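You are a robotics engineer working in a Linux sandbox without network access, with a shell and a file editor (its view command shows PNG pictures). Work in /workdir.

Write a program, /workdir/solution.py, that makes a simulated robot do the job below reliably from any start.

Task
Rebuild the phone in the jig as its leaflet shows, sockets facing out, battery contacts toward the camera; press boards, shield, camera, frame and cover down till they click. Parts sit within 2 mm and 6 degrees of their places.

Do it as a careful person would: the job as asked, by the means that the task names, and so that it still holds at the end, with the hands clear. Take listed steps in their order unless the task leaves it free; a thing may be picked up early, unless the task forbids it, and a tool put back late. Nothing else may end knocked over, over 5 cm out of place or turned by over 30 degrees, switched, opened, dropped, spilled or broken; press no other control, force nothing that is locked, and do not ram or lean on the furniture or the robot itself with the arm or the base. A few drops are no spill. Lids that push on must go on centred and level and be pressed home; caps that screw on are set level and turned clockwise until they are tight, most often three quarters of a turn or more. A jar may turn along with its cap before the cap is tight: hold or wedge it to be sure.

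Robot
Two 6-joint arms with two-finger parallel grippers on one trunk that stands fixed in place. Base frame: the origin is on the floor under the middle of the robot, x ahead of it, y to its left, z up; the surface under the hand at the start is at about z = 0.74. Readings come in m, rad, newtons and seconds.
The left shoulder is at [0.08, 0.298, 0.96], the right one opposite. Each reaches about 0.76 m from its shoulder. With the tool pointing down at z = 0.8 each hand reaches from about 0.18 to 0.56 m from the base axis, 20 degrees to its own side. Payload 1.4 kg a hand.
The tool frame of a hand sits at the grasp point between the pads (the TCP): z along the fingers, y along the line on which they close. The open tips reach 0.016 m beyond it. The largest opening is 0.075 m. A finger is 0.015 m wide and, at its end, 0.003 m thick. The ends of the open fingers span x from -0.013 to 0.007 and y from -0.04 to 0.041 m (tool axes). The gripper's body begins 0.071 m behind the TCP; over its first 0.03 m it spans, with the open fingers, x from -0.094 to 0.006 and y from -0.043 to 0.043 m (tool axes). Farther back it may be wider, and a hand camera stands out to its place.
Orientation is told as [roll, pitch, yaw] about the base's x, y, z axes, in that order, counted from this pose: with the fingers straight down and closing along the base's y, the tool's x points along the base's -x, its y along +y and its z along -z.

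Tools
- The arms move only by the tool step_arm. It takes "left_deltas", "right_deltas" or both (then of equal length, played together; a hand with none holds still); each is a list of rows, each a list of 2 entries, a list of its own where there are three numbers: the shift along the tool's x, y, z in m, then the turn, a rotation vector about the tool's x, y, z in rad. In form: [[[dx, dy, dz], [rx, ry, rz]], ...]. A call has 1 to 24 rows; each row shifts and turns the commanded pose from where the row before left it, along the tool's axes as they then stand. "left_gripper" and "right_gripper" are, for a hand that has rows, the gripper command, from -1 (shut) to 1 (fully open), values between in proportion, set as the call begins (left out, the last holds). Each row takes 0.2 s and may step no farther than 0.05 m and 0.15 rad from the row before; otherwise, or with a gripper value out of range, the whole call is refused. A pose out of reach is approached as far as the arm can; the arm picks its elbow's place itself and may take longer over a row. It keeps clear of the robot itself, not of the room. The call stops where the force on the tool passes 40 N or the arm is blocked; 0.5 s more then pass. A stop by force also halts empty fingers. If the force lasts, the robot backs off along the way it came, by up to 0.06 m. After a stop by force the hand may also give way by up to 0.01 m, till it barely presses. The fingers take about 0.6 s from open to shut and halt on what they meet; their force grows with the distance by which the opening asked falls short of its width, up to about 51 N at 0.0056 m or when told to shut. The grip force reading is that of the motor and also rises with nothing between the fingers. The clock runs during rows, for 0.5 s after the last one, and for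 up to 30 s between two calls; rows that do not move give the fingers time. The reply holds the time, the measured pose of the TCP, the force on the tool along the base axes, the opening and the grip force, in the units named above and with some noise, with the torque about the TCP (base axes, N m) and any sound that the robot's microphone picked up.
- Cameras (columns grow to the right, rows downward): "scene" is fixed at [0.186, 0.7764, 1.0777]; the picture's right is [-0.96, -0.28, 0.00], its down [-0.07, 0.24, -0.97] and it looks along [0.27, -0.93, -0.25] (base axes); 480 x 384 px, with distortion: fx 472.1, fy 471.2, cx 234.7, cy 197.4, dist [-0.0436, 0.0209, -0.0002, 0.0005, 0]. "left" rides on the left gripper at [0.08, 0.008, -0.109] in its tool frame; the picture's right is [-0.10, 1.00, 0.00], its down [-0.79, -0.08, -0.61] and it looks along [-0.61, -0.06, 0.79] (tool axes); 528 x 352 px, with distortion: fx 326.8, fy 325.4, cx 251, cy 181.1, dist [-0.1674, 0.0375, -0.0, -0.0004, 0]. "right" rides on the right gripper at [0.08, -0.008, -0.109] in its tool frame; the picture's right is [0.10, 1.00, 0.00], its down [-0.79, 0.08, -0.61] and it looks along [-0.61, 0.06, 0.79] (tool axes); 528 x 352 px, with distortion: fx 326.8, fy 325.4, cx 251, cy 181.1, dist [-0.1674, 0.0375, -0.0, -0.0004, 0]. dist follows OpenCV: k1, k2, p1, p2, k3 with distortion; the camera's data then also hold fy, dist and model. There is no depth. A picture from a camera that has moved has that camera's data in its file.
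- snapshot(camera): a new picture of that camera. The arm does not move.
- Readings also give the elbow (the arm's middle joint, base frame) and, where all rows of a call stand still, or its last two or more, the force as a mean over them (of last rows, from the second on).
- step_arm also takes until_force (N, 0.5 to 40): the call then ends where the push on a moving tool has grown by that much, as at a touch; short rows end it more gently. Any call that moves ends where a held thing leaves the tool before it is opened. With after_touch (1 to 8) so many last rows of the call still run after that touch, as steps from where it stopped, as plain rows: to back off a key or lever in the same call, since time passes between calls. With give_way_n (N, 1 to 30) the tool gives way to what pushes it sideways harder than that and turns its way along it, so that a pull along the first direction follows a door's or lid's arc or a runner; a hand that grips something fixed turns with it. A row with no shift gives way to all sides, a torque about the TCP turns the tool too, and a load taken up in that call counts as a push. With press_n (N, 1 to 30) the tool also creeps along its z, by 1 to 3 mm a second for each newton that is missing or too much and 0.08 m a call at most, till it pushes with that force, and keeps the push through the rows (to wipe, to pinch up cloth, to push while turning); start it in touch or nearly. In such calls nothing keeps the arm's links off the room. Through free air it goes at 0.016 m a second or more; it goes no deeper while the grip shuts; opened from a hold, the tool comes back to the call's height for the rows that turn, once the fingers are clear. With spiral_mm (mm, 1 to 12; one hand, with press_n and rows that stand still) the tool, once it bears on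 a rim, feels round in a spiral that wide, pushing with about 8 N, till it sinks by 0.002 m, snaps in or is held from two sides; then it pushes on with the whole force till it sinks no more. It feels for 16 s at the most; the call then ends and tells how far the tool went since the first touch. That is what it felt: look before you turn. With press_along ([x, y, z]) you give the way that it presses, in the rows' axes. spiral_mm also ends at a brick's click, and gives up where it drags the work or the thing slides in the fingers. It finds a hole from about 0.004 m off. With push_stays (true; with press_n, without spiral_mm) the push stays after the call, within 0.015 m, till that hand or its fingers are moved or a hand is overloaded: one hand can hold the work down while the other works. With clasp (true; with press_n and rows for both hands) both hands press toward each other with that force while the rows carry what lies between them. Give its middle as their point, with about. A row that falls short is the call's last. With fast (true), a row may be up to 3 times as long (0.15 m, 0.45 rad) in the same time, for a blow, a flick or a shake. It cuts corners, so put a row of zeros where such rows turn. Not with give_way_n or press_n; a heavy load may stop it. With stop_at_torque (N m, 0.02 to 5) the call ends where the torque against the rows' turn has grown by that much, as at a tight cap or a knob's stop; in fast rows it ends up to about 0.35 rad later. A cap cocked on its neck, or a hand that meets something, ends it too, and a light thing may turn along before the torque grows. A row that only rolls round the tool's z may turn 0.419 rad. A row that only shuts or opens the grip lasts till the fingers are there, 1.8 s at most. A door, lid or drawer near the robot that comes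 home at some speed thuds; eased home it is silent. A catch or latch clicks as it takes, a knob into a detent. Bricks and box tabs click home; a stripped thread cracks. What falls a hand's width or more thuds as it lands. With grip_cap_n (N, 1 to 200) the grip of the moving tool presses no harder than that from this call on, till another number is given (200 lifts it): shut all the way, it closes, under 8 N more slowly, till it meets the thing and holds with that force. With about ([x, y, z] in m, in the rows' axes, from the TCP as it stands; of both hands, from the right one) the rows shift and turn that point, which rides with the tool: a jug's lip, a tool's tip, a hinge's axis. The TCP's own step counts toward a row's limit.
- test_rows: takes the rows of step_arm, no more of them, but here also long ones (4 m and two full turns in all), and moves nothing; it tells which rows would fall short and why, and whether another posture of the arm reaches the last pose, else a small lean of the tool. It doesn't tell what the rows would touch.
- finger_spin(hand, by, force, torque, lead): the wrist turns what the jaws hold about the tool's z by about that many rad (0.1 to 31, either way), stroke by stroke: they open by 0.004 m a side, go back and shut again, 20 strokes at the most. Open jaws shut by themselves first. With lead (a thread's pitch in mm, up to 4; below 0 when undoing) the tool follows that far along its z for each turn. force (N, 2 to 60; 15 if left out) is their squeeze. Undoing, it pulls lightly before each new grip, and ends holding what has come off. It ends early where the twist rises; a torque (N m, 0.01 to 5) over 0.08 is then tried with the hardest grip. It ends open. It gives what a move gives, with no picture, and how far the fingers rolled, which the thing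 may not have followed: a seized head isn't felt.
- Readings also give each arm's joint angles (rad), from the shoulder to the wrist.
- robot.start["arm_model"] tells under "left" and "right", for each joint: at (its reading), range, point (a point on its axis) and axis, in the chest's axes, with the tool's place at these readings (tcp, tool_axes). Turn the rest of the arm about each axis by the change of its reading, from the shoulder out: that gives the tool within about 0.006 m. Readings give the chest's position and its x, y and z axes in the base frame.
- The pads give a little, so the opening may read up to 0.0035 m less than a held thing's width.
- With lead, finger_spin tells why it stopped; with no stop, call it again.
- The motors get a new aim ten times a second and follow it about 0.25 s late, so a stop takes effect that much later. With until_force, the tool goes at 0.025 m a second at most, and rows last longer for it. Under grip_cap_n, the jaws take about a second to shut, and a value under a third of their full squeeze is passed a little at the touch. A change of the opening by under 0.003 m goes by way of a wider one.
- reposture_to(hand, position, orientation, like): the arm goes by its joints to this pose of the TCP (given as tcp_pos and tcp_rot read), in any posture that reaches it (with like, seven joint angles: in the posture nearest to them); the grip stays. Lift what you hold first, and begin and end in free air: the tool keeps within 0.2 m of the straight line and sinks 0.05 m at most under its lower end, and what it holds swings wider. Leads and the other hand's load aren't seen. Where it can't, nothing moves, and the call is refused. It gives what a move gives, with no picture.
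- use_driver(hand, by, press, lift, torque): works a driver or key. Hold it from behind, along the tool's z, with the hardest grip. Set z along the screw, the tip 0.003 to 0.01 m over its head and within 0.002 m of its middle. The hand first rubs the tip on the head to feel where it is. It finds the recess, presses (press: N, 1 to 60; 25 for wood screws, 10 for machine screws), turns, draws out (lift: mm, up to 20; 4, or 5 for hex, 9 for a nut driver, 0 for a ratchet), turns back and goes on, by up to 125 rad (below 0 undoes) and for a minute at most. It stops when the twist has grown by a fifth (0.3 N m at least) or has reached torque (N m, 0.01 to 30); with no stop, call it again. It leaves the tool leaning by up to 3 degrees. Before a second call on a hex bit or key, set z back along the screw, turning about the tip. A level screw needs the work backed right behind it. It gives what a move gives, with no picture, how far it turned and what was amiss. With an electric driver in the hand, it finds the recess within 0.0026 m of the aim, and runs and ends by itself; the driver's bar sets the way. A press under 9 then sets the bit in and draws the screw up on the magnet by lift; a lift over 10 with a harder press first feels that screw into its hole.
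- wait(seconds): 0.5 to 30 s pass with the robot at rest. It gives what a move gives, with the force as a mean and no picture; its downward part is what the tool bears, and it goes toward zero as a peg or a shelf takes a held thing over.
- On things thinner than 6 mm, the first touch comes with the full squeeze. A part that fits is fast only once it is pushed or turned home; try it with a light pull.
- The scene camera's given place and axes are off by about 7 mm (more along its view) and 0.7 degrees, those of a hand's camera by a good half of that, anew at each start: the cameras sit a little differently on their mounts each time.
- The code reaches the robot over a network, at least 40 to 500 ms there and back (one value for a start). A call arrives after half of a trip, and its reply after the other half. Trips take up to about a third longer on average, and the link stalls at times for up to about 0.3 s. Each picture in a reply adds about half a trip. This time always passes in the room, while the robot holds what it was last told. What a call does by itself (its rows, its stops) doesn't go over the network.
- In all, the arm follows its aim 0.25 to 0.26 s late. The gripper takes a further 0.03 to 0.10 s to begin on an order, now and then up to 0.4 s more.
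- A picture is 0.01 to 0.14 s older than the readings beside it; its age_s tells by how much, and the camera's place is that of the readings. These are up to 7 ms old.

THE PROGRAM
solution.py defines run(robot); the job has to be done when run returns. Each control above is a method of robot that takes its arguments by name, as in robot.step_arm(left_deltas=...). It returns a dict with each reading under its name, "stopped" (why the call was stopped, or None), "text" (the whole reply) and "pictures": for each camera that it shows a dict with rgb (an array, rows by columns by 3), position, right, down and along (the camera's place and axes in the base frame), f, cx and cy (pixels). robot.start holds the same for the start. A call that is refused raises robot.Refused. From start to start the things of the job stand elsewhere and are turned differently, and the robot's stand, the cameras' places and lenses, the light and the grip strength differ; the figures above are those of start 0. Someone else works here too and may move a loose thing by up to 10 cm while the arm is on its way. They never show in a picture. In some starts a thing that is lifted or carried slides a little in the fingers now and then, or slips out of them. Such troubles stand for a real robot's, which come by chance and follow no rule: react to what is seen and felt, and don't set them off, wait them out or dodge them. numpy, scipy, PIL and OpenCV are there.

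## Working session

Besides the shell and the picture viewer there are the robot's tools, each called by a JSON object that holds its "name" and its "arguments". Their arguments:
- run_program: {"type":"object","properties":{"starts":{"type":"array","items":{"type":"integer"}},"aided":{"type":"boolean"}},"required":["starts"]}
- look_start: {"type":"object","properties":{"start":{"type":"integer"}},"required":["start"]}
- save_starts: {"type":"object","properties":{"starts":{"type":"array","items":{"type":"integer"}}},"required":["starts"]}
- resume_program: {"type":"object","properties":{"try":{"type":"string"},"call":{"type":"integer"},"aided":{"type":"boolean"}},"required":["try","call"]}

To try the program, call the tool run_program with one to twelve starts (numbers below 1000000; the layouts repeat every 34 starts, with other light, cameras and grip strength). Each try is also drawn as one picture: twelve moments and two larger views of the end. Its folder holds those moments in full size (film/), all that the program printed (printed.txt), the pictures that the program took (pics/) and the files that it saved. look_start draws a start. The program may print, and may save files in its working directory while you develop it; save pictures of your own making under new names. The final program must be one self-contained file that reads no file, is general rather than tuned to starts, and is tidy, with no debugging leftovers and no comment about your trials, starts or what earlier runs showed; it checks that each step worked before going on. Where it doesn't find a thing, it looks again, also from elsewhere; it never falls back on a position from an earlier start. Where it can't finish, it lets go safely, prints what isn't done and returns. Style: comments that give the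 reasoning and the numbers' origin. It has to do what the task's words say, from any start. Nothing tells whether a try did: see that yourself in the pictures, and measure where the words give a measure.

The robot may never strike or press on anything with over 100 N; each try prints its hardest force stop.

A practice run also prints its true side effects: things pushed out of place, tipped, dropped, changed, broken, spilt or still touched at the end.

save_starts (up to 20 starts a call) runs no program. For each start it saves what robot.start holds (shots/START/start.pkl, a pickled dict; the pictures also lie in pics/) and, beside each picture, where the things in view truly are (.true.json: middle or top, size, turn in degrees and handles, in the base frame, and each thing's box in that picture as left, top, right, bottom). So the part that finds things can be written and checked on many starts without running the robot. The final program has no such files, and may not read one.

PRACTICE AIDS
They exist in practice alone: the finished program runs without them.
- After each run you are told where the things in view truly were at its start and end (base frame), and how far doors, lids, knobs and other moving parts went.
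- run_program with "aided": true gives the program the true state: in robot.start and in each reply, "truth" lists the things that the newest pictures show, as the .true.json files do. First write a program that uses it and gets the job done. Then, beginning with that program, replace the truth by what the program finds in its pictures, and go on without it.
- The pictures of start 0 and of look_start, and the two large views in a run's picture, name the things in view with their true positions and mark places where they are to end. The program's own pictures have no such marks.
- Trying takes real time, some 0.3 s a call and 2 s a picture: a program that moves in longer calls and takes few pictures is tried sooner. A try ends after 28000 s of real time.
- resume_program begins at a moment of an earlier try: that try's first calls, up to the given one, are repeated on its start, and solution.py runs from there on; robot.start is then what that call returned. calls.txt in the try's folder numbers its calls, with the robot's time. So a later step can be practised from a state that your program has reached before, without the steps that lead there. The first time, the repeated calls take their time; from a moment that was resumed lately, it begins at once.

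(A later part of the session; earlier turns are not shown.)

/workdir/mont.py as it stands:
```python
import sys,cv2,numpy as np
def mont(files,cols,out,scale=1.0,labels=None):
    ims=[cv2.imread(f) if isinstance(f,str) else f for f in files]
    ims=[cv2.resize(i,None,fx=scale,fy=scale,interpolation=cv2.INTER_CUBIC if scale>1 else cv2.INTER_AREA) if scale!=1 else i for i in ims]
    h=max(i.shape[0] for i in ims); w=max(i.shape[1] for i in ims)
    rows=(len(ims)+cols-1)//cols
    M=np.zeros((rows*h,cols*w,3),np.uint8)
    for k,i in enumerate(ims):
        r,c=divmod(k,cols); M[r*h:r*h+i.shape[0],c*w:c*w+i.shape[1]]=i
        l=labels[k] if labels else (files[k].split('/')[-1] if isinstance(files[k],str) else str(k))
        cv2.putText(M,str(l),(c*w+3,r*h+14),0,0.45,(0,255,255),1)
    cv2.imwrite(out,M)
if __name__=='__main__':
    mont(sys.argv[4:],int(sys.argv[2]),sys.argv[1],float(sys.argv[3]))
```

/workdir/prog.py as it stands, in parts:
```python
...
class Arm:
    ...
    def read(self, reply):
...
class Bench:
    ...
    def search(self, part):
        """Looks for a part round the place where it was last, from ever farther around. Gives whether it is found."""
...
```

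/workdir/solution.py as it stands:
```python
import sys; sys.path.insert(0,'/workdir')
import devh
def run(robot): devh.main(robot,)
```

```bash
cd /workdir; ls runs/069_start157* ; sed -n 1,140p runs/069_start157*/printed.txt | cut -c1-200
```

```text
calls.txt
ck_114.pkl
ck_196.pkl
ck_24.pkl
ck_259.pkl
ck_334.pkl
ck_6.pkl
film
film.png
pics
printed.txt
solution.py
z
 sight[3] left jig False 
 sight[3] left white board True (array([543., 222., 740.]), -81.6)
 sight[3] left grey board True (array([ 500., -121.,  740.]), -72.0)
 sight[6] right jig True (array([633.,  49., 764.]), -91.8)
===== logic board
.ck 6 t=22.4 real=76
pick[6] logic board left 0 50
 look[9] l 1.1s q0.81 d [ 13.1 -10.8  -1.4  -2.9  -0.   -1.9] whi0.84 log0.79 shi0.75 fin0.78
 gain logi 1.07
  creep[11] (1.1 1.2 6.1) (0.4 -0.3 0.3) rot [-0.3 -0.2  0.2]
 look[12] l 0.3s q0.52 d [ 1.3  0.4 -0.  -0.2  0.2 -0.2] whi0.51 log0.46 shi0.69 cam0.56 ear0.52 fin0.77
 gain logi 0.16
  creep[14] (-0.0 1.1 7.1) (-0.4 0.2 3.1) (-0.6 -1.1 0.4) rot [-1.1 -0.  -0. ]
 look[15] l 0.3s q0.51 d [ 0.   0.1 -0.3  0.1  0.   0. ] whi0.54 log0.43 shi0.68 cam0.55 ear0.44 fin0.75
 gain logi 0.13
  creep[15] (-0.9 -1.0 0.1) rot [-1.1  0.   0.2]
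 look[16] l 0.2s q0.53 d [-0.   0.  -0.1  0.   0.   0. ] whi0.55 log0.46 shi0.70 buz0.74 cam0.54 ear0.47 fin0.74
 gain logi 0.13
  creep[16] (-0.9 -1.0 0.0) rot [-1.1  0.   0.3]
 look[17] l 0.2s q0.52 d [-0.   0.  -0.1  0.   0.   0. ] whi0.54 log0.46 shi0.65 buz0.74 cam0.54 ear0.45 fin0.75
 gain logi 0.14
  creep[17] (-1.0 -1.1 -0.0) rot [-1.2  0.1  0.3]
 look[18] l 0.3s q0.53 d [-0.   0.  -0.1  0.   0.  -0. ] whi0.55 log0.47 shi0.69 buz0.75 cam0.55 ear0.47 fin0.73
 gain logi 0.13
 look[20] l 0.2s q0.53 d [ 0.1  0.3 -0.1  0.1 -0.   0.1] whi0.53 log0.48 shi0.69 buz0.66 cam0.57 ear0.49 fin0.73
  lift[24] F1.8 (0.9 0.1 1.3|-1.2) (2.4 0.0 6.5|-2.4) (5.4 -0.8 14.4|-1.3) (3.8 -0.2 33.2|-2.5)
picked[24] tip [-0.1 -1.3  1.2] rot [-1.5  0.4  0.4] 14.9
.ck 24 t=48.5 real=106
 sight[26] left jig True (array([633.,  49., 764.]), -91.8)
 look[28] l 0.5s q0.51 d [ 0.6  0.2 -2.   0.1  0.4 -0.4] jig0.69 cha0.48 fin0.73 log0.69
.look[28]  edge [-2.4  3.6 53.4  0.  -0.7  0.8] F [-0.7  0.4  1.3] tips [13.  13.4  1.3] 14.9
  creep[30] (0.9 0.4 5.5) (1.2 0.3 1.9) rot [ 0.2 -0.2 -0.3]
 look[31] l 0.8s q0.57 d [ 0.9  1.2 -0.6  0.1 -0.3  0.2] jig0.71 cha0.56 fin0.72 log0.49
.look[31]  edge [-0.3  1.3  9.7  0.4 -0.1 -0.2] F [ 1.  -0.6  1.6] tips [13.  13.3  1.2] 14.9
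  creep[35] (-0.3 1.4 7.0) (-1.5 -0.8 0.6) (-1.4 -0.6 0.7) (-1.6 -1.1 -1.7) (-0.8 0.1 0.1) rot [ 0.1 -0.1  0.1]
 look[36] l 1.0s q0.61 d [-0.  -0.8 -0.7 -0.  -0.  -0.1] jig0.52 cha0.64 fin0.68 log0.46
.look[36]  edge [ 0.4 -0.   2.2  0.1 -0.  -0.1] F [ 1.1 -0.7 -0.1] tips [13.  13.3  1.2] 14.9
hover[36]  edge [ 0.4 -0.   2.2  0.1 -0.  -0.1] F [ 1.1 -0.7 -0.1] tips [13.  13.3  1.2] 14.9
 look[40] l 1.0s q0.62 d [-0.2 -0.3  0.7 -0.  -0.  -0.3] jig0.52 cha0.64 fin0.66 log0.42
.look[40]  edge [ 0.5  0.   0.9  1.2 -0.  -0.1] F [-1.2  1.6  0.9] tips [13.  13.3  1. ] 14.9
  steer[40] (0.4 -0.0 2.2|0.7 1.1 -0.1) (0.6 -0.3 1.3|-2.6 -3.2 1.1) (0.7 -0.2 0.5|-2.1 -1.6 1.8) (0.8 -0.0 0.1|-1.6 -1.3 0.9)
 look[46] l 1.0s q0.61 d [ 0.2 -0.4  0.3 -0.1 -0.1 -0.2] jig0.53 cha0.63 fin0.68 log0.43
.look[46]  edge [ 0.6  0.4  0.5  1.9 -0.1 -0. ] F [-5.   4.   0.8] tips [13.  13.3  1. ] 14.9
  steer[46] (0.5 0.0 0.9|-1.5 -1.3 0.9) (0.7 0.6 1.3|-0.5 -0.1 1.4) (0.6 0.4 0.4|-3.7 -7.2 1.5) (0.6 0.6 0.5|-2.7 -4.3 2.0) (1.0 0.7 0.5|-0.6 -1.5 1.0) (0.7 0.4 0.3|-3.8 -5.2 0.8)
 look[52] l 1.0s q0.61 d [0.1 0.3 0.  0.1 0.  0. ] jig0.53 cha0.64 fin0.67 log0.39
.look[52]  edge [ 0.4  0.5  0.4  2.4  0.  -0.1] F [-0.9 -0.6  2.1] tips [12.9 13.2  0.9] 14.9
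  steer[52] (0.6 0.4 0.5|-3.8 -5.2 0.8) (0.6 0.4 0.6|-1.7 -3.5 2.0) (0.9 0.4 0.7|0.5 -1.3 1.9) (0.9 0.3 0.3|-0.4 -2.1 3.0) (1.0 0.3 0.3|-2.2 -2.8 2.9) (1.1 0.4 0.4|0.6 -0.9 2.1)
rubbed[52]  edge [ 0.4  0.5  0.4  2.4  0.  -0.1] F [-0.9 -0.6  2.1] tips [12.9 13.2  0.9] 14.9
.push[53] [0 0] 1.5 edge [ 0.3 -0.4 -1.3  2.2  0.  -0.1] F [-1.2  0.6  4.6] tips [12.9 13.2  0.9] 14.9
.push[54] [0 0] 3 edge [ 0.2 -0.8 -2.1  2.1  0.  -0.1] F [-1.6 -0.7  7.2] tips [12.9 13.2  0.9] 14.9
.push[55] [0 0] 5 edge [ 0.7 -1.2 -3.1  2.  -0.1 -0.3] F [-2.2 -0.3  9.8] tips [12.9 13.2  0.9] 14.9
  relax[56] F9.8 (0.9 0.5 2.4|2.8)
  lift[62] F2.8 (0.4 -0.1 1.3|0.0) (0.7 0.0 2.4|-1.4) (-0.1 0.5 4.4|-0.6) (2.1 -1.3 17.2|-1.6) (1.2 -0.2 32.1|-2.3)
 look[64] l 0.6s q0.70 d [ 0.6  0.9  0.7  0.1 -0.2  0.3] jig0.76 cha0.68 log0.78 fin0.78
 gain logi 0.06
 look[66] l 0.5s q0.64 d [-2.5  1.  -0.7  0.1  0.4  0.3] jig0.50 cha0.66 log0.80 fin0.84
 gain logi 0.04
 gain logi 0.06
 gain logi 0.04
  weigh 170.4 [ 0.   0.1 -0.1 -0.5 -0.5 -0.4]
  weigh 162.5 [ 0.2  0.3 -0.3 -0.3 -0.4 -0.3]
  weigh 167.6 [ 0.   0.   0.  -0.8 -0.7 -0.5]
  weigh 152.4 [ 0.   0.2  0.  -1.1 -1.  -0.6]
  weigh 149.5 [ 0.   0.3  0.  -1.2 -1.  -0.6]
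  weigh 153.4 [-0.   0.2  0.  -1.1 -1.  -0.6]
  weigh 175.0 [-0.  -0.   0.  -0.7 -0.6 -0.5]
  weigh 180.3 [-0.  -0.1  0.1 -0.8 -0.5 -0.5]
  weigh 181.4 [-0.  -0.1  0.1 -0.8 -0.5 -0.5]
  weigh 179.8 [-0.  -0.1  0.1 -0.8 -0.6 -0.5]
INSPECT[66] logic board [-0.  -0.1  0.1 -0.8 -0.5 -0.5] sd [0.2 0.2 0.1 0.2 0.2 0.3] False 0
   TRUTH[66] logic board xy [-0.   0.2] yaw 0.0 tilt 0 [0.768, 0.772] chassis [0.623, 0.048, 0.767] -90.0
NUDGE[66]
TOUCH[66] logic board
 look[68] l 0.3s q0.73 d [-0.9  0.2 -1.3 -0.1  0.1 -0.2] jig0.75 cha0.71 log0.77 fin0.74
  creep[73] (5.6 -2.8 25.1) (-0.6 -0.5 5.4) (-2.5 0.1 -1.7) (-0.3 -1.6 -0.9) (-0.3 -1.4 -1.2) rot [-0.4 -0.1  0.1]
 look[74] l 0.5s q0.67 d [ 0.7 -0.4  0.9 -0.1 -0.  -0. ] jig0.80 cha0.66 log0.64 fin0.72
  creep[81] (0.7 -1.8 3.4) (0.6 -1.8 3.4) (-0.2 -1.3 2.0) (-0.1 -1.2 1.0) (-0.7 -0.5 -1.2) (-1.0 -0.5 -2.1) (-0.9 -0.4 -1.8) (0.3 0.0 -0.9) rot [ 0.1  0.3 -0.3]
 look[82] l 0.4s q0.69 d [ 0.3  0.3 -0.   0.  -0.2  0.1] jig0.70 cha0.69 log0.63 fin0.78
  creep[82] (0.5 0.4 1.0) rot [ 0.1  0.2 -0.2]
.push[83] [0. 0.] 2.5 [-3.9  1.2  2.9]
.push[84] [0.  0.5] 2.5 [-2.9  1.8  3.5]
.push[85] [0.  0.9] 3 [ 0.4 -1.5  5.1]
.push[86] [0. 1.] 3.5 [-1.  -1.1  3.1]
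.push[87] [0. 0.] 4.5 [ 2.  -2.1  6.2]
.push[88] [0. 0.] 6 [ 1.2 -1.8  7.6]
  relax[89] F7.6 (1.1 1.0 3.0|1.1)
  lift[93] F7.6 (1.1 1.0 3.0|1.1) (1.1 1.0 4.3|-1.8) (1.9 1.0 8.2|-1.3) (4.1 -0.4 19.5|-2.0) (4.1 0.2 36.7|-1.4)
 look[95] l 0.4s q0.70 d [-0.1 -0.1  0.1 -0.   0.  -0. ] jig0.77 cha0.68 log0.78 fin0.78
 gain logi 0.06
 look[97] l 0.4s q0.63 d [-0.3  0.1 -0.6 -0.   0.   0. ] jig0.50 cha0.66 log0.79 fin0.84
 gain logi 0.04
 gain logi 0.06
 gain logi 0.04
  weigh 165.6 [ 0.   0.1 -0.1 -0.5 -0.5 -0.4]
  weigh 155.9 [ 0.2  0.3 -0.3 -0.2 -0.4 -0.3]
  weigh 164.9 [ 0.   0.1  0.  -0.8 -0.7 -0.6]
  weigh 150.2 [ 0.   0.3 -0.  -1.1 -1.  -0.7]
  weigh 145.8 [ 0.   0.4 -0.  -1.2 -1.1 -0.7]
  weigh 152.2 [ 0.   0.3  0.  -1.1 -1.  -0.7]
  weigh 170.1 [ 0.   0.   0.  -0.7 -0.6 -0.5]
  weigh 176.5 [-0.  -0.1  0.1 -0.7 -0.6 -0.5]
  weigh 177.2 [-0.  -0.1  0.1 -0.7 -0.6 -0.5]
  weigh 173.0 [-0.  -0.   0.  -0.6 -0.6 -0.5]
INSPECT[97] logic board [-0.  -0.1  0.1 -0.7 -0.6 -0.5] sd [0.2 0.2 0.1 0.2 0.2 0.3] False 0
   TRUTH[97] logic board xy [-0.   0.2] yaw 0.0 tilt 0 [0.768, 0.772] chassis [0.623, 0.048, 0.767] -90.0
pick[97] logic board left 0 45
 look[99] l 0.3s q0.73 d [ 0.2 -0.3  0.7 -0.1 -0.  -0.1] jig0.70 cha0.70 log0.78 fin0.74
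 gain logi 0.10
  creep[102] (1.4 4.0 15.7) (1.1 1.2 5.6) (-0.1 -1.2 -1.9) rot [-0.3  0.1  0.3]
 look[103] l 0.4s q0.67 d [ 0.6  0.7 -0.4  0.1 -0.1  0. ] jig0.78 cha0.67 log0.61 fin0.67
 gain logi 0.03
  creep[106] (-1.1 -0.7 4.7) (-1.0 -0.1 2.6) (1.1 -1.2 0.1) (0.8 -1.1 -0.2) rot [-0.6 -0.1 -0.1]
 look[107] l 0.4s q0.69 d [-0.   0.3  0.4 -0.  -0.1  0.1] jig0.73 cha0.70 log0.61 fin0.68
 gain logi 0.03
 look[109] l 0.5s q0.67 d [ 0.2  0.2 -0.  -0.1  0.1  0. ] jig0.71 cha0.67 log0.57 fin0.68
  lift[114] F1.7 (-0.0 0.0 1.5|-1.5) (0.6 -0.1 2.6|-2.6) (1.2 -0.4 6.7|-1.9) (3.2 -2.9 20.0|-1.8) (3.0 -2.0 35.0|-2.1)
picked[114] tip [-0.2 -1.9  2.3] rot [ 1.7 -1.3  0.1] 14.9
.ck 114 t=158.4 real=332
 look[116] l 0.5s q0.07 d [ 0.3  0.5  0.5  0.1  0.  -0. ] jig0.02 cha0.08 fin0.72 log0.24
.look[116]  edge [-1.9 -5.5 30.5 -1.7  0.8 -0.3] F [ 4.9 -2.5 -1.2] tips [12.8 12.9  2.2] 14.9
  creep[119] (2.3 4.5 19.5) (1.4 2.5 13.7) (0.3 -0.8 1.9) rot [ 0.  -0.3 -0. ]
 look[120] l 0.9s q0.12 d [ 1.2  0.1 -0.5  0.1  0.1 -0.1] jig0.31 cha0.11 fin0.69 log0.42
.look[120]  edge [ 0.3 -0.7 10.1  0.8 -0.9  0. ] F [-3.8  1.6  0.9] tips [12.8 12.9  2.1] 14.9
  creep[122] (0.5 -0.5 7.5) (-0.6 -1.1 2.0) (-0.3 -0.8 1.5) rot [ 0.7 -0.7  0.1]
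 look[123] l 1.0s q0.34 d [ 1.1 -1.4 -2.4  0.   0.2 -0.1] jig0.24 cha0.35 fin0.70 log0.31
.look[123]  edge [-0.5 -1.2  4.1  1.  -0.7  0.2] F [-3.7  2.5  0.6] tips [12.8 13.2  2.2] 14.9
hover[123]  edge [-0.5 -1.2  4.1  1.  -0.7  0.2] F [-3.7  2.5  0.6] tips [12.8 13.2  2.2] 14.9
 look[129] l 0.5s q0.63 d [ 0.4  0.1 -0.8  0.6  0.4  0.6] jig0.52 cha0.65 fin0.69 log0.59
.look[129]  edge [ 0.  -0.2  0.1 -1.7  0.1 -0.4] F [-7.1  2.7  1.6] tips [12.9 13.3  2. ] 14.9
  steer[129] (-0.5 -1.2 4.1|-2.4 -3.8 0.6) (0.4 -0.5 1.7|-2.9 -3.9 0.7) (0.1 -0.5 1.4|-1.7 -5.3 0.3) (-0.0 -0.3 0.7|-2.3 -4.4 1.4) (0.0 -0.3 0.7|-1.7 -4.3 0.9) (-0.0 0.3 0.1|-2.5 -7.2 1.6)
rubbed[129]  edge [ 0.  -0.2  0.1 -1.7  0.1 -0.4] F [-7.1  2.7  1.6] tips [12.9 13.3  2. ] 14.9
.push[130] [0 0] 1.5 edge [ 0.3 -0.3 -0.9 -1.8  0.1 -0.5] F [-3.9  2.8  3.7] tips [12.9 13.3  2. ] 14.9
.push[131] [0 0] 3 edge [ 0.2 -0.7 -2.2 -1.9  0.2 -0.7] F [-4.5  1.3  4.1] tips [12.9 13.3  2. ] 14.9
.push[132] [0 0] 5 edge [ 0.2 -0.8 -3.2 -2.   0.2 -0.6] F [-1.6 -0.4  6.3] tips [12.9 13.3  2. ] 14.9
  relax[133] F6.3 (0.6 0.6 2.4|2.1)
  lift[138] F1.4 (0.9 0.3 1.3|-1.2) (1.2 0.3 3.4|-1.8) (4.6 -1.7 14.1|-1.1) (5.2 -1.3 33.2|-3.1)
 look[140] l 0.6s q0.71 d [ 0.  -0.   0.  -0.1 -0.  -0. ] jig0.75 cha0.69 log0.79 fin0.76
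 gain logi 0.06
 look[142] l 0.5s q0.63 d [-0.4  0.  -0.8  0.   0.  -0. ] jig0.49 cha0.65 log0.79 fin0.84
 gain logi 0.04
```

```bash
cd /workdir; cat devh.py; cat mk.sh; cat zz2.py
```

```text
"""development harness"""
import sys,time,pickle,os,traceback; sys.path.insert(0,'/workdir')
os.environ['OMP_NUM_THREADS']='1'
import numpy as np, cv2
import prog as S
from prog import *
np.set_printoptions(precision=2,suppress=True,linewidth=200)
MAXTIME=2700; MAXFAIL=6; MAXSEARCH=2
SKIP=('stopped in','stops so far','t:','left_','right_','chest','left joints','right joints')
NAMES={'logic board':'teal logic board','shield':'silver shield cover','camera':'square camera module','buzzer':'round gold buzzer motor','earphone socket':'blue earphone socket','speaker':'black ringer speaker','port board':'green port board','frame':'white middle frame','battery':'slim black battery','cover':'red back cover'}
def tr(R,part):
    t=R.truth.get(NAMES[part.name]); c=R.truth.get('stripped grey chassis')
    if t and c:
        d=1000*(np.array(t['centre'])-c['centre']); print(f"   TRUTH[{t['n']}]",part.name,'xy',np.round([-d[1]-part.seat[0,3],d[0]-part.seat[1,3]],1),'yaw',t['yaw']-c['yaw'],'tilt',t['tilt'],t['foot_top_z'],'chassis',c['centre'],c['yaw'])
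class Rob:
    def __init__(s,robot,start=None,n=0): s.robot=robot; s.start=start or robot.start; s.Refused=robot.Refused; s.n=n; s.truth={}; s.t=0; s.t0=time.time()
    def __getstate__(s): return {}
    def __getattr__(s,name):
        if name.startswith('__'): raise AttributeError(name)
        def f(**kw):
            if time.time()-s.t0>MAXTIME: raise RuntimeError('out of real time')
            r=getattr(s.robot,name)(**kw); s.n+=1; s.t=r.get('t',s.t)
            for t in r.get('truth',[]) or []: s.truth[t['name']]=dict(t,n=s.n)
            if name=='snapshot':
                if 'heard' in r.get('text',''): print(f'   [{s.n}] snapshot',re.findall('heard.*',r['text']))
            else:
                ex=[l[:110] for l in r['text'].split('\n') if l.strip() and not l.startswith(SKIP)]
                if ex or r.get('stopped'): print(f'   [{s.n}] t={s.t}',r.get("stopped") or '',ex)
            return r
        return f
def gam(im,g=0.65): return (255*(np.clip(im,0,255)/255)**g).astype(np.uint8)[...,::-1].copy()
def zoom(view,centre=None,half=(70,50),scale=4,mode='pd'):
    P=view.picture
    if centre is None:
        f=[at for t,at in view.placed if t.name=='fingers'][0]; centre=apply(f,TIP+[0,0,3])
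    elif isinstance(centre,str): centre=[at for t,at in view.placed if t.name.startswith(centre)][0][:3,3]
    c=P.project(np.array(centre,float)); hx,hy=half
    X,Y=np.meshgrid(np.arange(hx,-hx,-1/scale),np.arange(hy,-hy,-1/scale)); uv=np.stack([X,Y],-1)+c
    im=gam(P.sample(uv)); out=[]
    if 'p' in mode: out.append(im.copy())
    if 'd' in mode:
        E=Edges(P,view.placed,len(view.traced),3); d=im.copy()
        w,pl=agreement(E.place,E.worth,np.zeros(len(E.place)),1.0) if len(E.place) else ([],[])
        for u,ww,wt in zip(E.uv,w,E.weight):
            a=(np.array(half)-(u-c))*scale
            cv2.circle(d,tuple((a*16).astype(int)),18,(0,255,0) if ww>0.2*wt else (0,0,255),-1,cv2.LINE_AA,4)
        out.append(d)
    if 'r' in mode: out.append(gam(cv2.GaussianBlur(cast(uv/P.f,view.placed)[1][...,:3].astype(np.float32),(0,0),0.5*scale)))
    return np.hstack(out)
def tw(T): return (to_twist(T)*DEGREES).round(1)
def instrument(R):
    os.makedirs('z',exist_ok=True)
    look0=S.Bench.look; sight0=S.Bench.sight; cr0=S.Arm.creep
    def look(self,arm,site,*a,**k):
        cam,sp=arm.camera(site,1); t0=time.process_time(); v=look0(self,arm,site,*a,**k); t0=time.process_time()-t0
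        d=twist_between(cam@inverse(arm.mount),v.camera@inverse(arm.mount))*DEGREES
        print(f' look[{R.n}] {arm.side[0]} {t0:.1f}s q{v.support(*[t for t in v.traced if not t.carried]):.2f} d',d.round(1),' '.join(f'{t.name[:3]}{v.support(t):.2f}' for t,n in zip(v.traced,v.sought) if n>3))
        w=copy.copy(v); w.picture=copy.copy(v.picture); w.picture.rgb=v.picture.rgb.astype(np.uint8)
        pickle.dump(w,open(f'z/{R.n:03d}.pkl','wb'))
        return v
    def sight(self,arm,site,*a,**k):
        ok=sight0(self,arm,site,*a,**k); print(f' sight[{R.n}]',arm.side,site.base.name,ok,(site.base.pose[:3,3].round(),round(float(yaw_of(site.base.pose)),1)) if ok else ''); return ok
    def creep(self,tool,frame,*a,**k):
        tr=[]; mv=self.move
        m=lambda: -to_twist(inverse(frame)@tool@inverse(self.tool)@frame)
        tr.append(m())
        def move(*aa,**kk): mv(*aa,**kk); tr.append(m())
        self.move=move
        try: cr0(self,tool,frame,*a,**k)
        finally: del self.move
        print(f'  creep[{R.n}]',' '.join('(%.1f %.1f %.1f)'%tuple(x[:3]) for x in tr),'rot',(57.3*m()[3:]).round(1))
    lift0=S.Arm.lift; relax0=S.Arm.relax
    def traced(f,tag):
        def g(self):
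            tr=[]; had='move' in self.__dict__; mv=self.move; t0=apply(self.tool,TIP); F0=self.force[2]
            def move(*aa,**kk): mv(*aa,**kk); tr.append('(%.1f %.1f %.1f|%.1f)'%(*(apply(self.tool,TIP)-t0),self.force[2]))
            self.move=move
            try: f(self)
            finally:
                if had: self.move=mv
                else: del self.move
            if tr: print(f'  {tag}[{R.n}] F{F0}',' '.join(tr))
        return g
    S.Arm.lift=traced(lift0,'lift'); S.Arm.relax=traced(relax0,'relax')
    S.Arm.creep=creep; S.Bench.look=look; S.Bench.sight=sight
    steer0=Job.steer
    def steer(J,arm,p,goal,*a,**k):
        tr=[]; mv=arm.move
        m=lambda: '(%.1f %.1f %.1f|%.1f %.1f %.1f)'%(*(-J.miss(p,np.eye(4))[:3]),*(arm.force@J.chassis.pose[:3,:3]))
        tr.append(m())
        def move(*aa,**kk): mv(*aa,**kk); tr.append(m())
        arm.move=move
        try: steer0(J,arm,p,goal,*a,**k)
        finally:
            del arm.move
            print(f'  steer[{R.n}]',' '.join(tr))
    Job.steer=steer
    weigh0=Bench.weigh
    def weigh(b,p,*a):
        r=weigh0(b,p,*a); print('  weigh %.1f'%r[0],tw(inverse(p.seat)@r[1])); return r
    Bench.weigh=weigh
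    def wrap(name,after=None,before=None,cls=Job):
        f=getattr(cls,name)
        def g(self,*a,**k):
            if before: before(self,*a,**k)
            r=f(self,*a,**k)
            if after: after(self,*a,**k)
            return r
        setattr(cls,name,g)
    def st(tag):
        def f(J,arm,*a):
            p=arm.held
            ex=f'{np.round(a[0],1)} {a[1]}' if tag=='.push' else ''
            if p: print(f'{tag}[{R.n}]',ex,'edge',(-J.miss(p,np.eye(4))).round(1),'F',arm.force,'tips',J.tips_on(p).round(1),round(arm.gap,1))
            elif tag=='.push': print(f'.push[{R.n}]',ex,arm.force)
        return f
    wrap('look_in',st('.look')); wrap('push',st('.push')); wrap('hover',st('hover')); wrap('rub_in',st('rubbed')); wrap('hook_on',st('hooked'))
    wrap('pick',lambda J,g: print(f'picked[{R.n}] tip',(J.tips_on(g.part)-[*g.tip[:2],0]).round(1),'rot',tw(inverse(g.part.pose)@g.arm.fingers.pose@inverse(g.hand))[3:],round(g.arm.gap,1)),
         lambda J,g: print(f'pick[{R.n}]',g.part.name,g.arm.side,g.heading,round(180-lean_of(g.hand))))
    wrap('inspect',lambda J,arm,p: (print(f'INSPECT[{R.n}]',p.name,tw(J.offset(p)),'sd',(np.sqrt(np.diag(p.spread))*DEGREES).round(1),J.clicked(p),J.popped),tr(R,p),tr(R,J.buzzer) if p.name!='buzzer' and J.buzzer in J.bench.built else 0))
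    wrap('tamp',lambda J,arm,p,u: print(f'TAMPED[{R.n}]'),lambda J,arm,p,u: (print(f'TAMP[{R.n}]'),tr(R,u)))
    wrap('insert',None,lambda J,p: checkpoint(R,J,f'{R.n}'))
    wrap('install',None,lambda J,p: (print('=====',p.name),checkpoint(R,J,f'{R.n}')))
    fails=[0]
    def cnt(J,p):
        fails[0]+=1
        if fails[0]>MAXFAIL: raise RuntimeError('too many recoveries')
    wrap('recover',None,cnt)
    wrap('recover',None,lambda J,p: (print(f'RECOVER[{R.n}]',J.grasp and J.grasp.arm.gap),tr(R,p)))
    gain0=View.gain
    def gain(v,t):
        g=gain0(v,t); print(f' gain {t.name[:4]} {g:.2f}'); return g
    View.gain=gain
    wrap('nudge',None,lambda J,p: print(f'NUDGE[{R.n}]'))
    wrap('touch',None,lambda J,p,*a: print(f'TOUCH[{R.n}]',p.name))
    wrap('set_down',None,lambda J,*a: print(f'SETDOWN[{R.n}]'))
    def cnt2(b,p):
        cnt2.n=getattr(cnt2,'n',0)+1
        if cnt2.n>MAXSEARCH: raise RuntimeError('too many searches')
    wrap('search',None,cnt2,Bench)
    wrap('search',lambda b,p,*a: (print(f'FOUND[{R.n}]',tw(p.pose)),tr(R,p)),lambda b,p,*a: print(f'SEARCH[{R.n}]'),Bench)
def loadview(f):
    v=pickle.load(open(f,'rb')); v.picture.rgb=v.picture.rgb.astype(np.float32); return v
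def checkpoint(R,obj,tag):
    pickle.dump((R.n,R.start,obj),open(f'ck_{tag}.pkl','wb')); print(f'.ck {tag} t={R.t} real={time.time()-R.t0:.0f}')
def restore(robot,f):
    n,start,J=pickle.load(open(f,'rb')); R=Rob(robot,start,n)
    for a in J.bench.arms: a.robot=R; a.linkage.range[2,0]=0.3; a.__dict__.setdefault('eased',False); a.__dict__.setdefault('pushing',False)
    J.__dict__.setdefault('unseen',0)
    Q={q.name:q for q in make_parts()}
    for p in J.bench.parts:
        q=Q[p.name]
        p.__dict__.setdefault('alike',q.alike); p.__dict__.setdefault('mistaken',[]); p.__dict__.setdefault('former',None); p.__dict__.setdefault('misses',0); p.__dict__.setdefault('sprung',False); p.lid,p.press=q.lid,q.press; p.seat,p.rim,p.round,p.tips=q.seat,q.rim,q.round,q.tips
    return R,J
def main(robot,ck=None,which=range(10)):
    if ck: R,J=restore(robot,ck); instrument(R)
    else: R=Rob(robot); instrument(R); J=Job(R)
    try:
        if not ck: J.bench.survey()
        for _ in range(20):
            m=[J.bench.parts[i] for i in which if J.bench.parts[i] not in J.bench.built]
            if m: J.install(m[0])
        if len(which)==10: J.withdraw()
    except Exception: traceback.print_exc(file=sys.stdout)
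    print('POPPED',J.popped,'missing',[p.name for p in J.missing()])
    print(f'END calls {R.n} real {time.time()-R.t0:.0f}'); print('\n'*3000)
#!/bin/sh
cd /workdir; ./build.sh; python3 -c "import devh" && printf "import sys; sys.path.insert(0,'/workdir')\nimport devh\ndef run(robot): devh.main(robot,$1)\n" > solution.py; date
"""zz2.py mode hx hy scale cols RUN:look ..."""
import sys,glob
from devh import *
from mont import mont
mode,hx,hy,sc,cols=sys.argv[1:6]
ims=[]
for a in sys.argv[6:]:
    run,k,*name=a.split(':')
    ims.append(zoom(loadview(sorted(glob.glob(f'runs/*{run}/z/{int(k):03d}.pkl'))[-1]),name[0] if name else None,(int(hx),int(hy)),float(sc),mode))
mont(ims,int(cols),'v/m.png',1,sys.argv[6:])
```

```bash
cd /workdir; sed -n 34,58p runs/069_start157*/calls.txt | cut -c1-250; grep -l "snapshot \['heard" runs/*/printed.txt | wc -l; grep -h "snapshot \['heard" runs/*/printed.txt | head; grep -h "heard" runs/*/printed.txt | sed 's/.*heard/heard/' | sort | uniq -c | sort -rn | head -20; ls runs/069_start157*/pics | head -50 | tr '\n' ' '
```

```text
34 66.2 s step_arm
35 67.0 s step_arm
36 67.1 s snapshot
37 69.0 s step_arm
38 69.8 s step_arm
39 70.7 s step_arm
40 70.8 s snapshot
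41 72.6 s step_arm
42 73.4 s step_arm
43 74.3 s step_arm
44 75.1 s step_arm
45 75.9 s step_arm
46 76.0 s snapshot
47 77.9 s step_arm
48 78.7 s step_arm
49 79.5 s step_arm
50 80.3 s step_arm
51 81.1 s step_arm
52 81.2 s snapshot
53 83.7 s step_arm
54 85.1 s step_arm
55 86.7 s step_arm
56 89.3 s step_arm
57 90.3 s step_arm
58 91.2 s step_arm
0
    221 heard: snap']
     33 heard: pop']
      8 heard: pop, pop']
      2 heard: snap', 'stopped in row 3 (left hand): it sank and bears again, or is held from two sides; the commanded pose is now the measured one']
      1 heard: snap, snap']
      1 heard: snap'] [('teal logic b', [0.532, -0.002, 0.77], -90.0, 0, [0.768, 0.773]), ('silver shiel', [0.546, 0.009, 0.771], -88.0, 2, [0.769, 0.773])]
      1 heard: snap', 'stops so far: 1']
      1 heard: snap
000_left.json 000_left.png 000_right.json 000_right.png 000_scene.json 000_scene.png 003_left.json 003_left.png 007_right.json 007_right.png 012_left.json 012_left.png 015_left.json 015_left.png 019_left.json 019_left.png 020_left.json 020_left.png 021_left.json 021_left.png 022_left.json 022_left.png 024_left.json 024_left.png 032_left.json 032_left.png 035_left.json 035_left.png 038_left.json 038_left.png 044_left.json 044_left.png 049_left.json 049_left.png 056_left.json 056_left.png 063_left.json 063_left.png 078_left.json 078_left.png 080_left.json 080_left.png 083_left.json 083_left.png 090_left.json 090_left.png 099_left.json 099_left.png 114_left.json 114_left.png 
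```

```bash
cd /workdir; python3 zz2.py p 200 130 1.5 3 069_start157:36 069_start157:40 069_start157:109 069_start157:116 069_start157:120 069_start157:198
```

```text
(no output)
```

View /workdir/v/m.png

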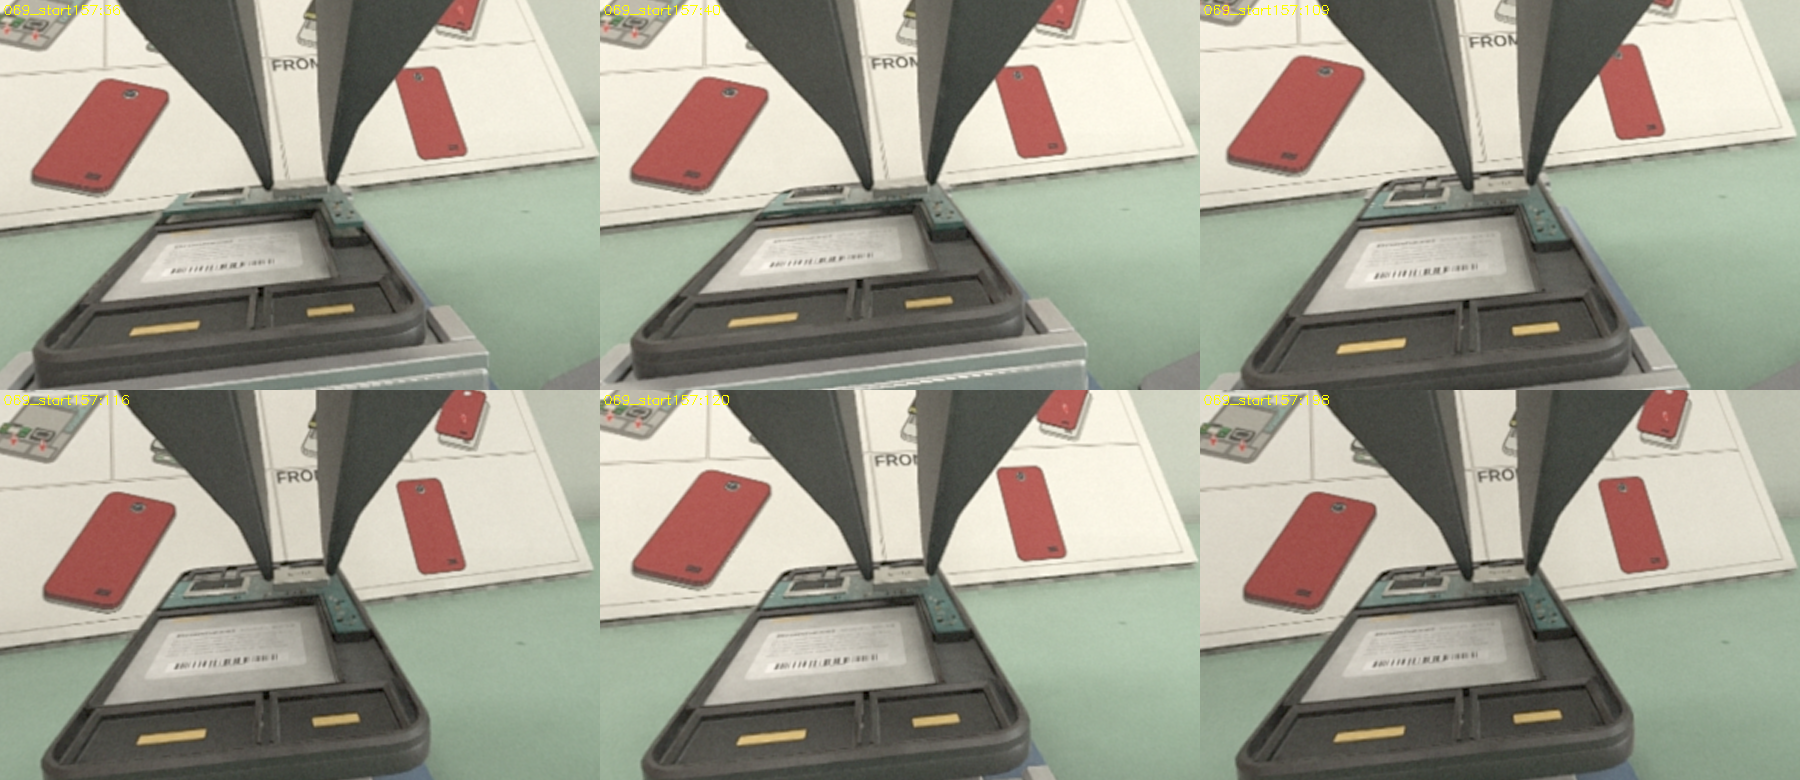

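```bash
cd /workdir; cat > solution.py <<'E'
def run(robot):
    print('START',robot.start['text'][-400:])
    r=robot.snapshot(camera='left'); print('SNAP',[k for k in r], r['text'])
    r=robot.wait(seconds=1.0); print('WAIT',r['text'][-300:])
    r=robot.wait(seconds=1.0); print('WAIT',r['text'][-300:])
E
ls -d runs/069_start157*
```

```text
runs/069_start157
```

{"name": "resume_program", "arguments": {"try": "069_start157", "call": 39}}

```text
start 157: the program ran to its end; ended at 74 s after 3 calls; force stops 0; side effects: ph board is still touched; picture: runs/070_start157/film.png
truly, at the start (base frame, m): blue earphone socket middle [0.498, 0.278, 0.756], turned -77.0 degrees; round gold buzzer motor middle [0.519, 0.185, 0.756], turned -77.0 degrees; black ringer speaker middle [0.47, 0.192, 0.756], turned -77.0 degrees; slim black battery middle [0.451, -0.143, 0.757], turned 22.0 degrees; teal logic board middle [0.553, 0.28, 0.756], turned -77.0 degrees; silver shield cover middle [0.586, 0.206, 0.753], turned -77.0 degrees; square camera module middle [0.509, 0.232, 0.758], turned -77.0 degrees; green port board middle [0.457, 0.255, 0.756], turned -77.0 degrees; white middle frame middle [0.53, -0.062, 0.755], turned -68.0 degrees; red back cover middle [0.562, -0.148, 0.755], turned -68.0 degrees; white parts board middle [0.524, 0.227, 0.747], turned -77.0 degrees; cracked display middle [0.553, 0.453, 0.756], turned -90.0 degrees; black spares board middle [0.553, 0.453, 0.747], turned -90.0 degrees; grey parts board middle [0.522, -0.115, 0.749], turned -68.0 degrees; stripped grey chassis middle [0.623, 0.048, 0.767], turned -90.0 degrees
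truly, at the end (base frame, m): blue earphone socket middle [0.498, 0.278, 0.756], turned -77.0 degrees; round gold buzzer motor middle [0.519, 0.185, 0.756], turned -77.0 degrees; black ringer speaker middle [0.47, 0.192, 0.756], turned -77.0 degrees; slim black battery middle [0.451, -0.143, 0.757], turned 22.0 degrees; teal logic board middle [0.632, 0.048, 0.772], turned -90.0 degrees; silver shield cover middle [0.586, 0.206, 0.753], turned -77.0 degrees; square camera module middle [0.509, 0.232, 0.758], turned -77.0 degrees; green port board middle [0.457, 0.255, 0.756], turned -77.0 degrees; white middle frame middle [0.53, -0.062, 0.755], turned -68.0 degrees; red back cover middle [0.562, -0.148, 0.755], turned -68.0 degrees; stripped grey chassis middle [0.623, 0.048, 0.767], turned -90.0 degrees; grey parts board middle [0.522, -0.115, 0.749], turned -68.0 degrees; white parts board middle [0.524, 0.227, 0.747], turned -77.0 degrees; phone rebuild leaflet middle [0.878, 0.05, 0.873], turned -82.0 degrees; red scrap tray middle [0.678, 0.438, 0.75], turned -90.0 degrees; cracked display middle [0.553, 0.453, 0.756], turned -90.0 degrees
START 03, -0.005]
right_force: [1.1, 0.2, -0.1]
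right_moment: [-0.01, 0.01, 0.0]
right_finger_gap: 0.075
right_finger_force: 0.0
right_joint angles: [-0.182, -0.206, 0.0, 1.932, 1.417, 1.578, -0.176]
right_elbow: [0.027, -0.294, 1.2181]
left joints allow a turn about the tool's z of: [2.443, -1.745]
chest position: [-0.0001, 0.0001, 0.9599]
chest axes: [[1.0, 0.0, 0.0], [0.0, 1.0, 0.0], [0.0, 0.0, 1.0]]
SNAP ['stopped', 'text', 'taken', 'pictures'] taken
WAIT 0.52]
right_moment: [-0.05, 0.02, 0.0]
right_finger_gap: 0.075
right_finger_force: 0.1
right_joint angles: [-0.182, -0.206, 0.0, 1.932, 1.417, 1.578, -0.176]
right_elbow: [0.027, -0.294, 1.2181]
chest position: [-0.0001, 0.0001, 0.9599]
chest axes: [[1.0, 0.0, 0.0], [0.0, 1.0, 0.0], [0.0, 0.0, 1.0]]
WAIT .26]
right_moment: [-0.02, 0.04, 0.01]
right_finger_gap: 0.075
right_finger_force: 0.0
right_joint angles: [-0.182, -0.206, 0.0, 1.932, 1.417, 1.578, -0.176]
right_elbow: [0.027, -0.294, 1.2181]
chest position: [-0.0001, 0.0001, 0.9599]
chest axes: [[1.0, 0.0, 0.0], [0.0, 1.0, 0.0], [0.0, 0.0, 1.0]]
```

```bash
cd /workdir; cat > solution.py <<'E'
import re
def run(robot):
    def show(tag,r):
        print(tag,r.get('t'),re.findall('heard.*',r['text']),[(t['foot_top_z'],t['tilt'],t['centre']) for t in r.get('truth',[]) or [] if 'logic' in t['name']])
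    show('START',robot.start)
    show('SNAP',robot.snapshot(camera='left'))
    show('WAIT',robot.wait(seconds=1.0))
    show('SNAP',robot.snapshot(camera='left'))
E
```

```text
(no output)
```

{"name": "resume_program", "arguments": {"try": "069_start157", "call": 45, "aided": true}}

```text
start 157: the program ran to its end; ended at 78 s after 3 calls; force stops 0; side effects: ph board is still touched; picture: runs/071_start157/film.png
truly, at the start (base frame, m): blue earphone socket middle [0.498, 0.278, 0.756], turned -77.0 degrees; round gold buzzer motor middle [0.519, 0.185, 0.756], turned -77.0 degrees; black ringer speaker middle [0.47, 0.192, 0.756], turned -77.0 degrees; slim black battery middle [0.451, -0.143, 0.757], turned 22.0 degrees; teal logic board middle [0.553, 0.28, 0.756], turned -77.0 degrees; silver shield cover middle [0.586, 0.206, 0.753], turned -77.0 degrees; square camera module middle [0.509, 0.232, 0.758], turned -77.0 degrees; green port board middle [0.457, 0.255, 0.756], turned -77.0 degrees; white middle frame middle [0.53, -0.062, 0.755], turned -68.0 degrees; red back cover middle [0.562, -0.148, 0.755], turned -68.0 degrees; white parts board middle [0.524, 0.227, 0.747], turned -77.0 degrees; cracked display middle [0.553, 0.453, 0.756], turned -90.0 degrees; black spares board middle [0.553, 0.453, 0.747], turned -90.0 degrees; grey parts board middle [0.522, -0.115, 0.749], turned -68.0 degrees; stripped grey chassis middle [0.623, 0.048, 0.767], turned -90.0 degrees
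truly, at the end (base frame, m): blue earphone socket middle [0.498, 0.278, 0.756], turned -77.0 degrees; round gold buzzer motor middle [0.519, 0.185, 0.756], turned -77.0 degrees; black ringer speaker middle [0.47, 0.192, 0.756], turned -77.0 degrees; slim black battery middle [0.451, -0.143, 0.757], turned 22.0 degrees; teal logic board middle [0.633, 0.047, 0.772], turned -90.0 degrees; silver shield cover middle [0.586, 0.206, 0.753], turned -77.0 degrees; square camera module middle [0.509, 0.232, 0.758], turned -77.0 degrees; green port board middle [0.457, 0.255, 0.756], turned -77.0 degrees; white middle frame middle [0.53, -0.062, 0.755], turned -68.0 degrees; red back cover middle [0.562, -0.148, 0.755], turned -68.0 degrees; stripped grey chassis middle [0.623, 0.048, 0.767], turned -90.0 degrees; grey parts board middle [0.522, -0.115, 0.749], turned -68.0 degrees; white parts board middle [0.524, 0.227, 0.747], turned -77.0 degrees; phone rebuild leaflet middle [0.878, 0.05, 0.873], turned -82.0 degrees; red scrap tray middle [0.678, 0.438, 0.75], turned -90.0 degrees; cracked display middle [0.553, 0.453, 0.756], turned -90.0 degrees
START 75.9 [] [([0.769, 0.774], 0, [0.633, 0.047, 0.772])]
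SNAP None [] [([0.769, 0.774], 0, [0.633, 0.047, 0.772])]
WAIT 77.6 [] [([0.769, 0.774], 0, [0.633, 0.047, 0.772])]
SNAP None [] [([0.769, 0.774], 0, [0.633, 0.047, 0.772])]
```

{"name": "resume_program", "arguments": {"try": "069_start157", "call": 51, "aided": true}}

```text
start 157: the program ran to its end; ended at 83 s after 3 calls; force stops 0; side effects: ph board is still touched; picture: runs/072_start157/film.png
truly, at the start (base frame, m): blue earphone socket middle [0.498, 0.278, 0.756], turned -77.0 degrees; round gold buzzer motor middle [0.519, 0.185, 0.756], turned -77.0 degrees; black ringer speaker middle [0.47, 0.192, 0.756], turned -77.0 degrees; slim black battery middle [0.451, -0.143, 0.757], turned 22.0 degrees; teal logic board middle [0.553, 0.28, 0.756], turned -77.0 degrees; silver shield cover middle [0.586, 0.206, 0.753], turned -77.0 degrees; square camera module middle [0.509, 0.232, 0.758], turned -77.0 degrees; green port board middle [0.457, 0.255, 0.756], turned -77.0 degrees; white middle frame middle [0.53, -0.062, 0.755], turned -68.0 degrees; red back cover middle [0.562, -0.148, 0.755], turned -68.0 degrees; white parts board middle [0.524, 0.227, 0.747], turned -77.0 degrees; cracked display middle [0.553, 0.453, 0.756], turned -90.0 degrees; black spares board middle [0.553, 0.453, 0.747], turned -90.0 degrees; grey parts board middle [0.522, -0.115, 0.749], turned -68.0 degrees; stripped grey chassis middle [0.623, 0.048, 0.767], turned -90.0 degrees
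truly, at the end (base frame, m): blue earphone socket middle [0.498, 0.278, 0.756], turned -77.0 degrees; round gold buzzer motor middle [0.519, 0.185, 0.756], turned -77.0 degrees; black ringer speaker middle [0.47, 0.192, 0.756], turned -77.0 degrees; slim black battery middle [0.451, -0.143, 0.757], turned 22.0 degrees; teal logic board middle [0.632, 0.048, 0.771], turned -90.0 degrees; silver shield cover middle [0.586, 0.206, 0.753], turned -77.0 degrees; square camera module middle [0.509, 0.232, 0.758], turned -77.0 degrees; green port board middle [0.457, 0.255, 0.756], turned -77.0 degrees; white middle frame middle [0.53, -0.062, 0.755], turned -68.0 degrees; red back cover middle [0.562, -0.148, 0.755], turned -68.0 degrees; stripped grey chassis middle [0.623, 0.048, 0.767], turned -90.0 degrees; grey parts board middle [0.522, -0.115, 0.749], turned -68.0 degrees; white parts board middle [0.524, 0.227, 0.747], turned -77.0 degrees; phone rebuild leaflet middle [0.878, 0.05, 0.873], turned -82.0 degrees; red scrap tray middle [0.678, 0.438, 0.75], turned -90.0 degrees; cracked display middle [0.553, 0.453, 0.756], turned -90.0 degrees
START 81.1 [] [([0.769, 0.774], 0, [0.633, 0.047, 0.771])]
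SNAP None [] [([0.769, 0.774], 0, [0.633, 0.047, 0.771])]
WAIT 82.9 ['heard: snap'] [([0.769, 0.773], 0, [0.632, 0.048, 0.771])]
SNAP None [] [([0.769, 0.773], 0, [0.632, 0.048, 0.771])]
```

```bash
cd /workdir; python3 - <<'E'
import glob,re
for f in sorted(glob.glob('runs/0[4-6]*/printed.txt')):
    L=open(f).read().split('\n'); nud=False
    for i,l in enumerate(L):
        if l.startswith('NUDGE'): nud=True
        elif l.startswith('INSPECT'):
            if nud and 'False' in l and not re.search('buzzer|earphone|speaker|battery',l):
                print(f[5:17],re.sub(r' sd \[.*?\]','',l)[:90],'|',re.sub(r'.*xy','',L[i+1])[:60])
            nud=False
E
```

```text
055_start64/ INSPECT[472] shield [-1.6 -1.  -0.6  3.1  0.2  1.6] False 0 |  [-5.  -4.6] yaw 2.0 tilt 180 [0.771, 0.774] chassis [0.573,
055_start64/ INSPECT[679] shield [-1.4 -0.5  1.6  1.9 -1.1  0.6] False 0 |  [-1.  -0.6] yaw 1.0 tilt 180 [0.771, 0.774] chassis [0.573,
068_start38/ INSPECT[253] shield [-0.4  0.6  0.8  0.5 -3.6  2. ] False 0 |  [-4.   0.4] yaw 1.0 tilt 5 [0.77, 0.774] chassis [0.573, -0
069_start157 INSPECT[97] logic board [-0.  -0.1  0.1 -0.7 -0.6 -0.5] False 0 |  [-0.   0.2] yaw 0.0 tilt 0 [0.768, 0.772] chassis [0.623, 0
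069_start157 INSPECT[173] logic board [-0.  -0.   0.1 -0.6 -0.5 -0.4] False 0 |  [-0.   0.2] yaw 0.0 tilt 0 [0.768, 0.772] chassis [0.623, 0
```

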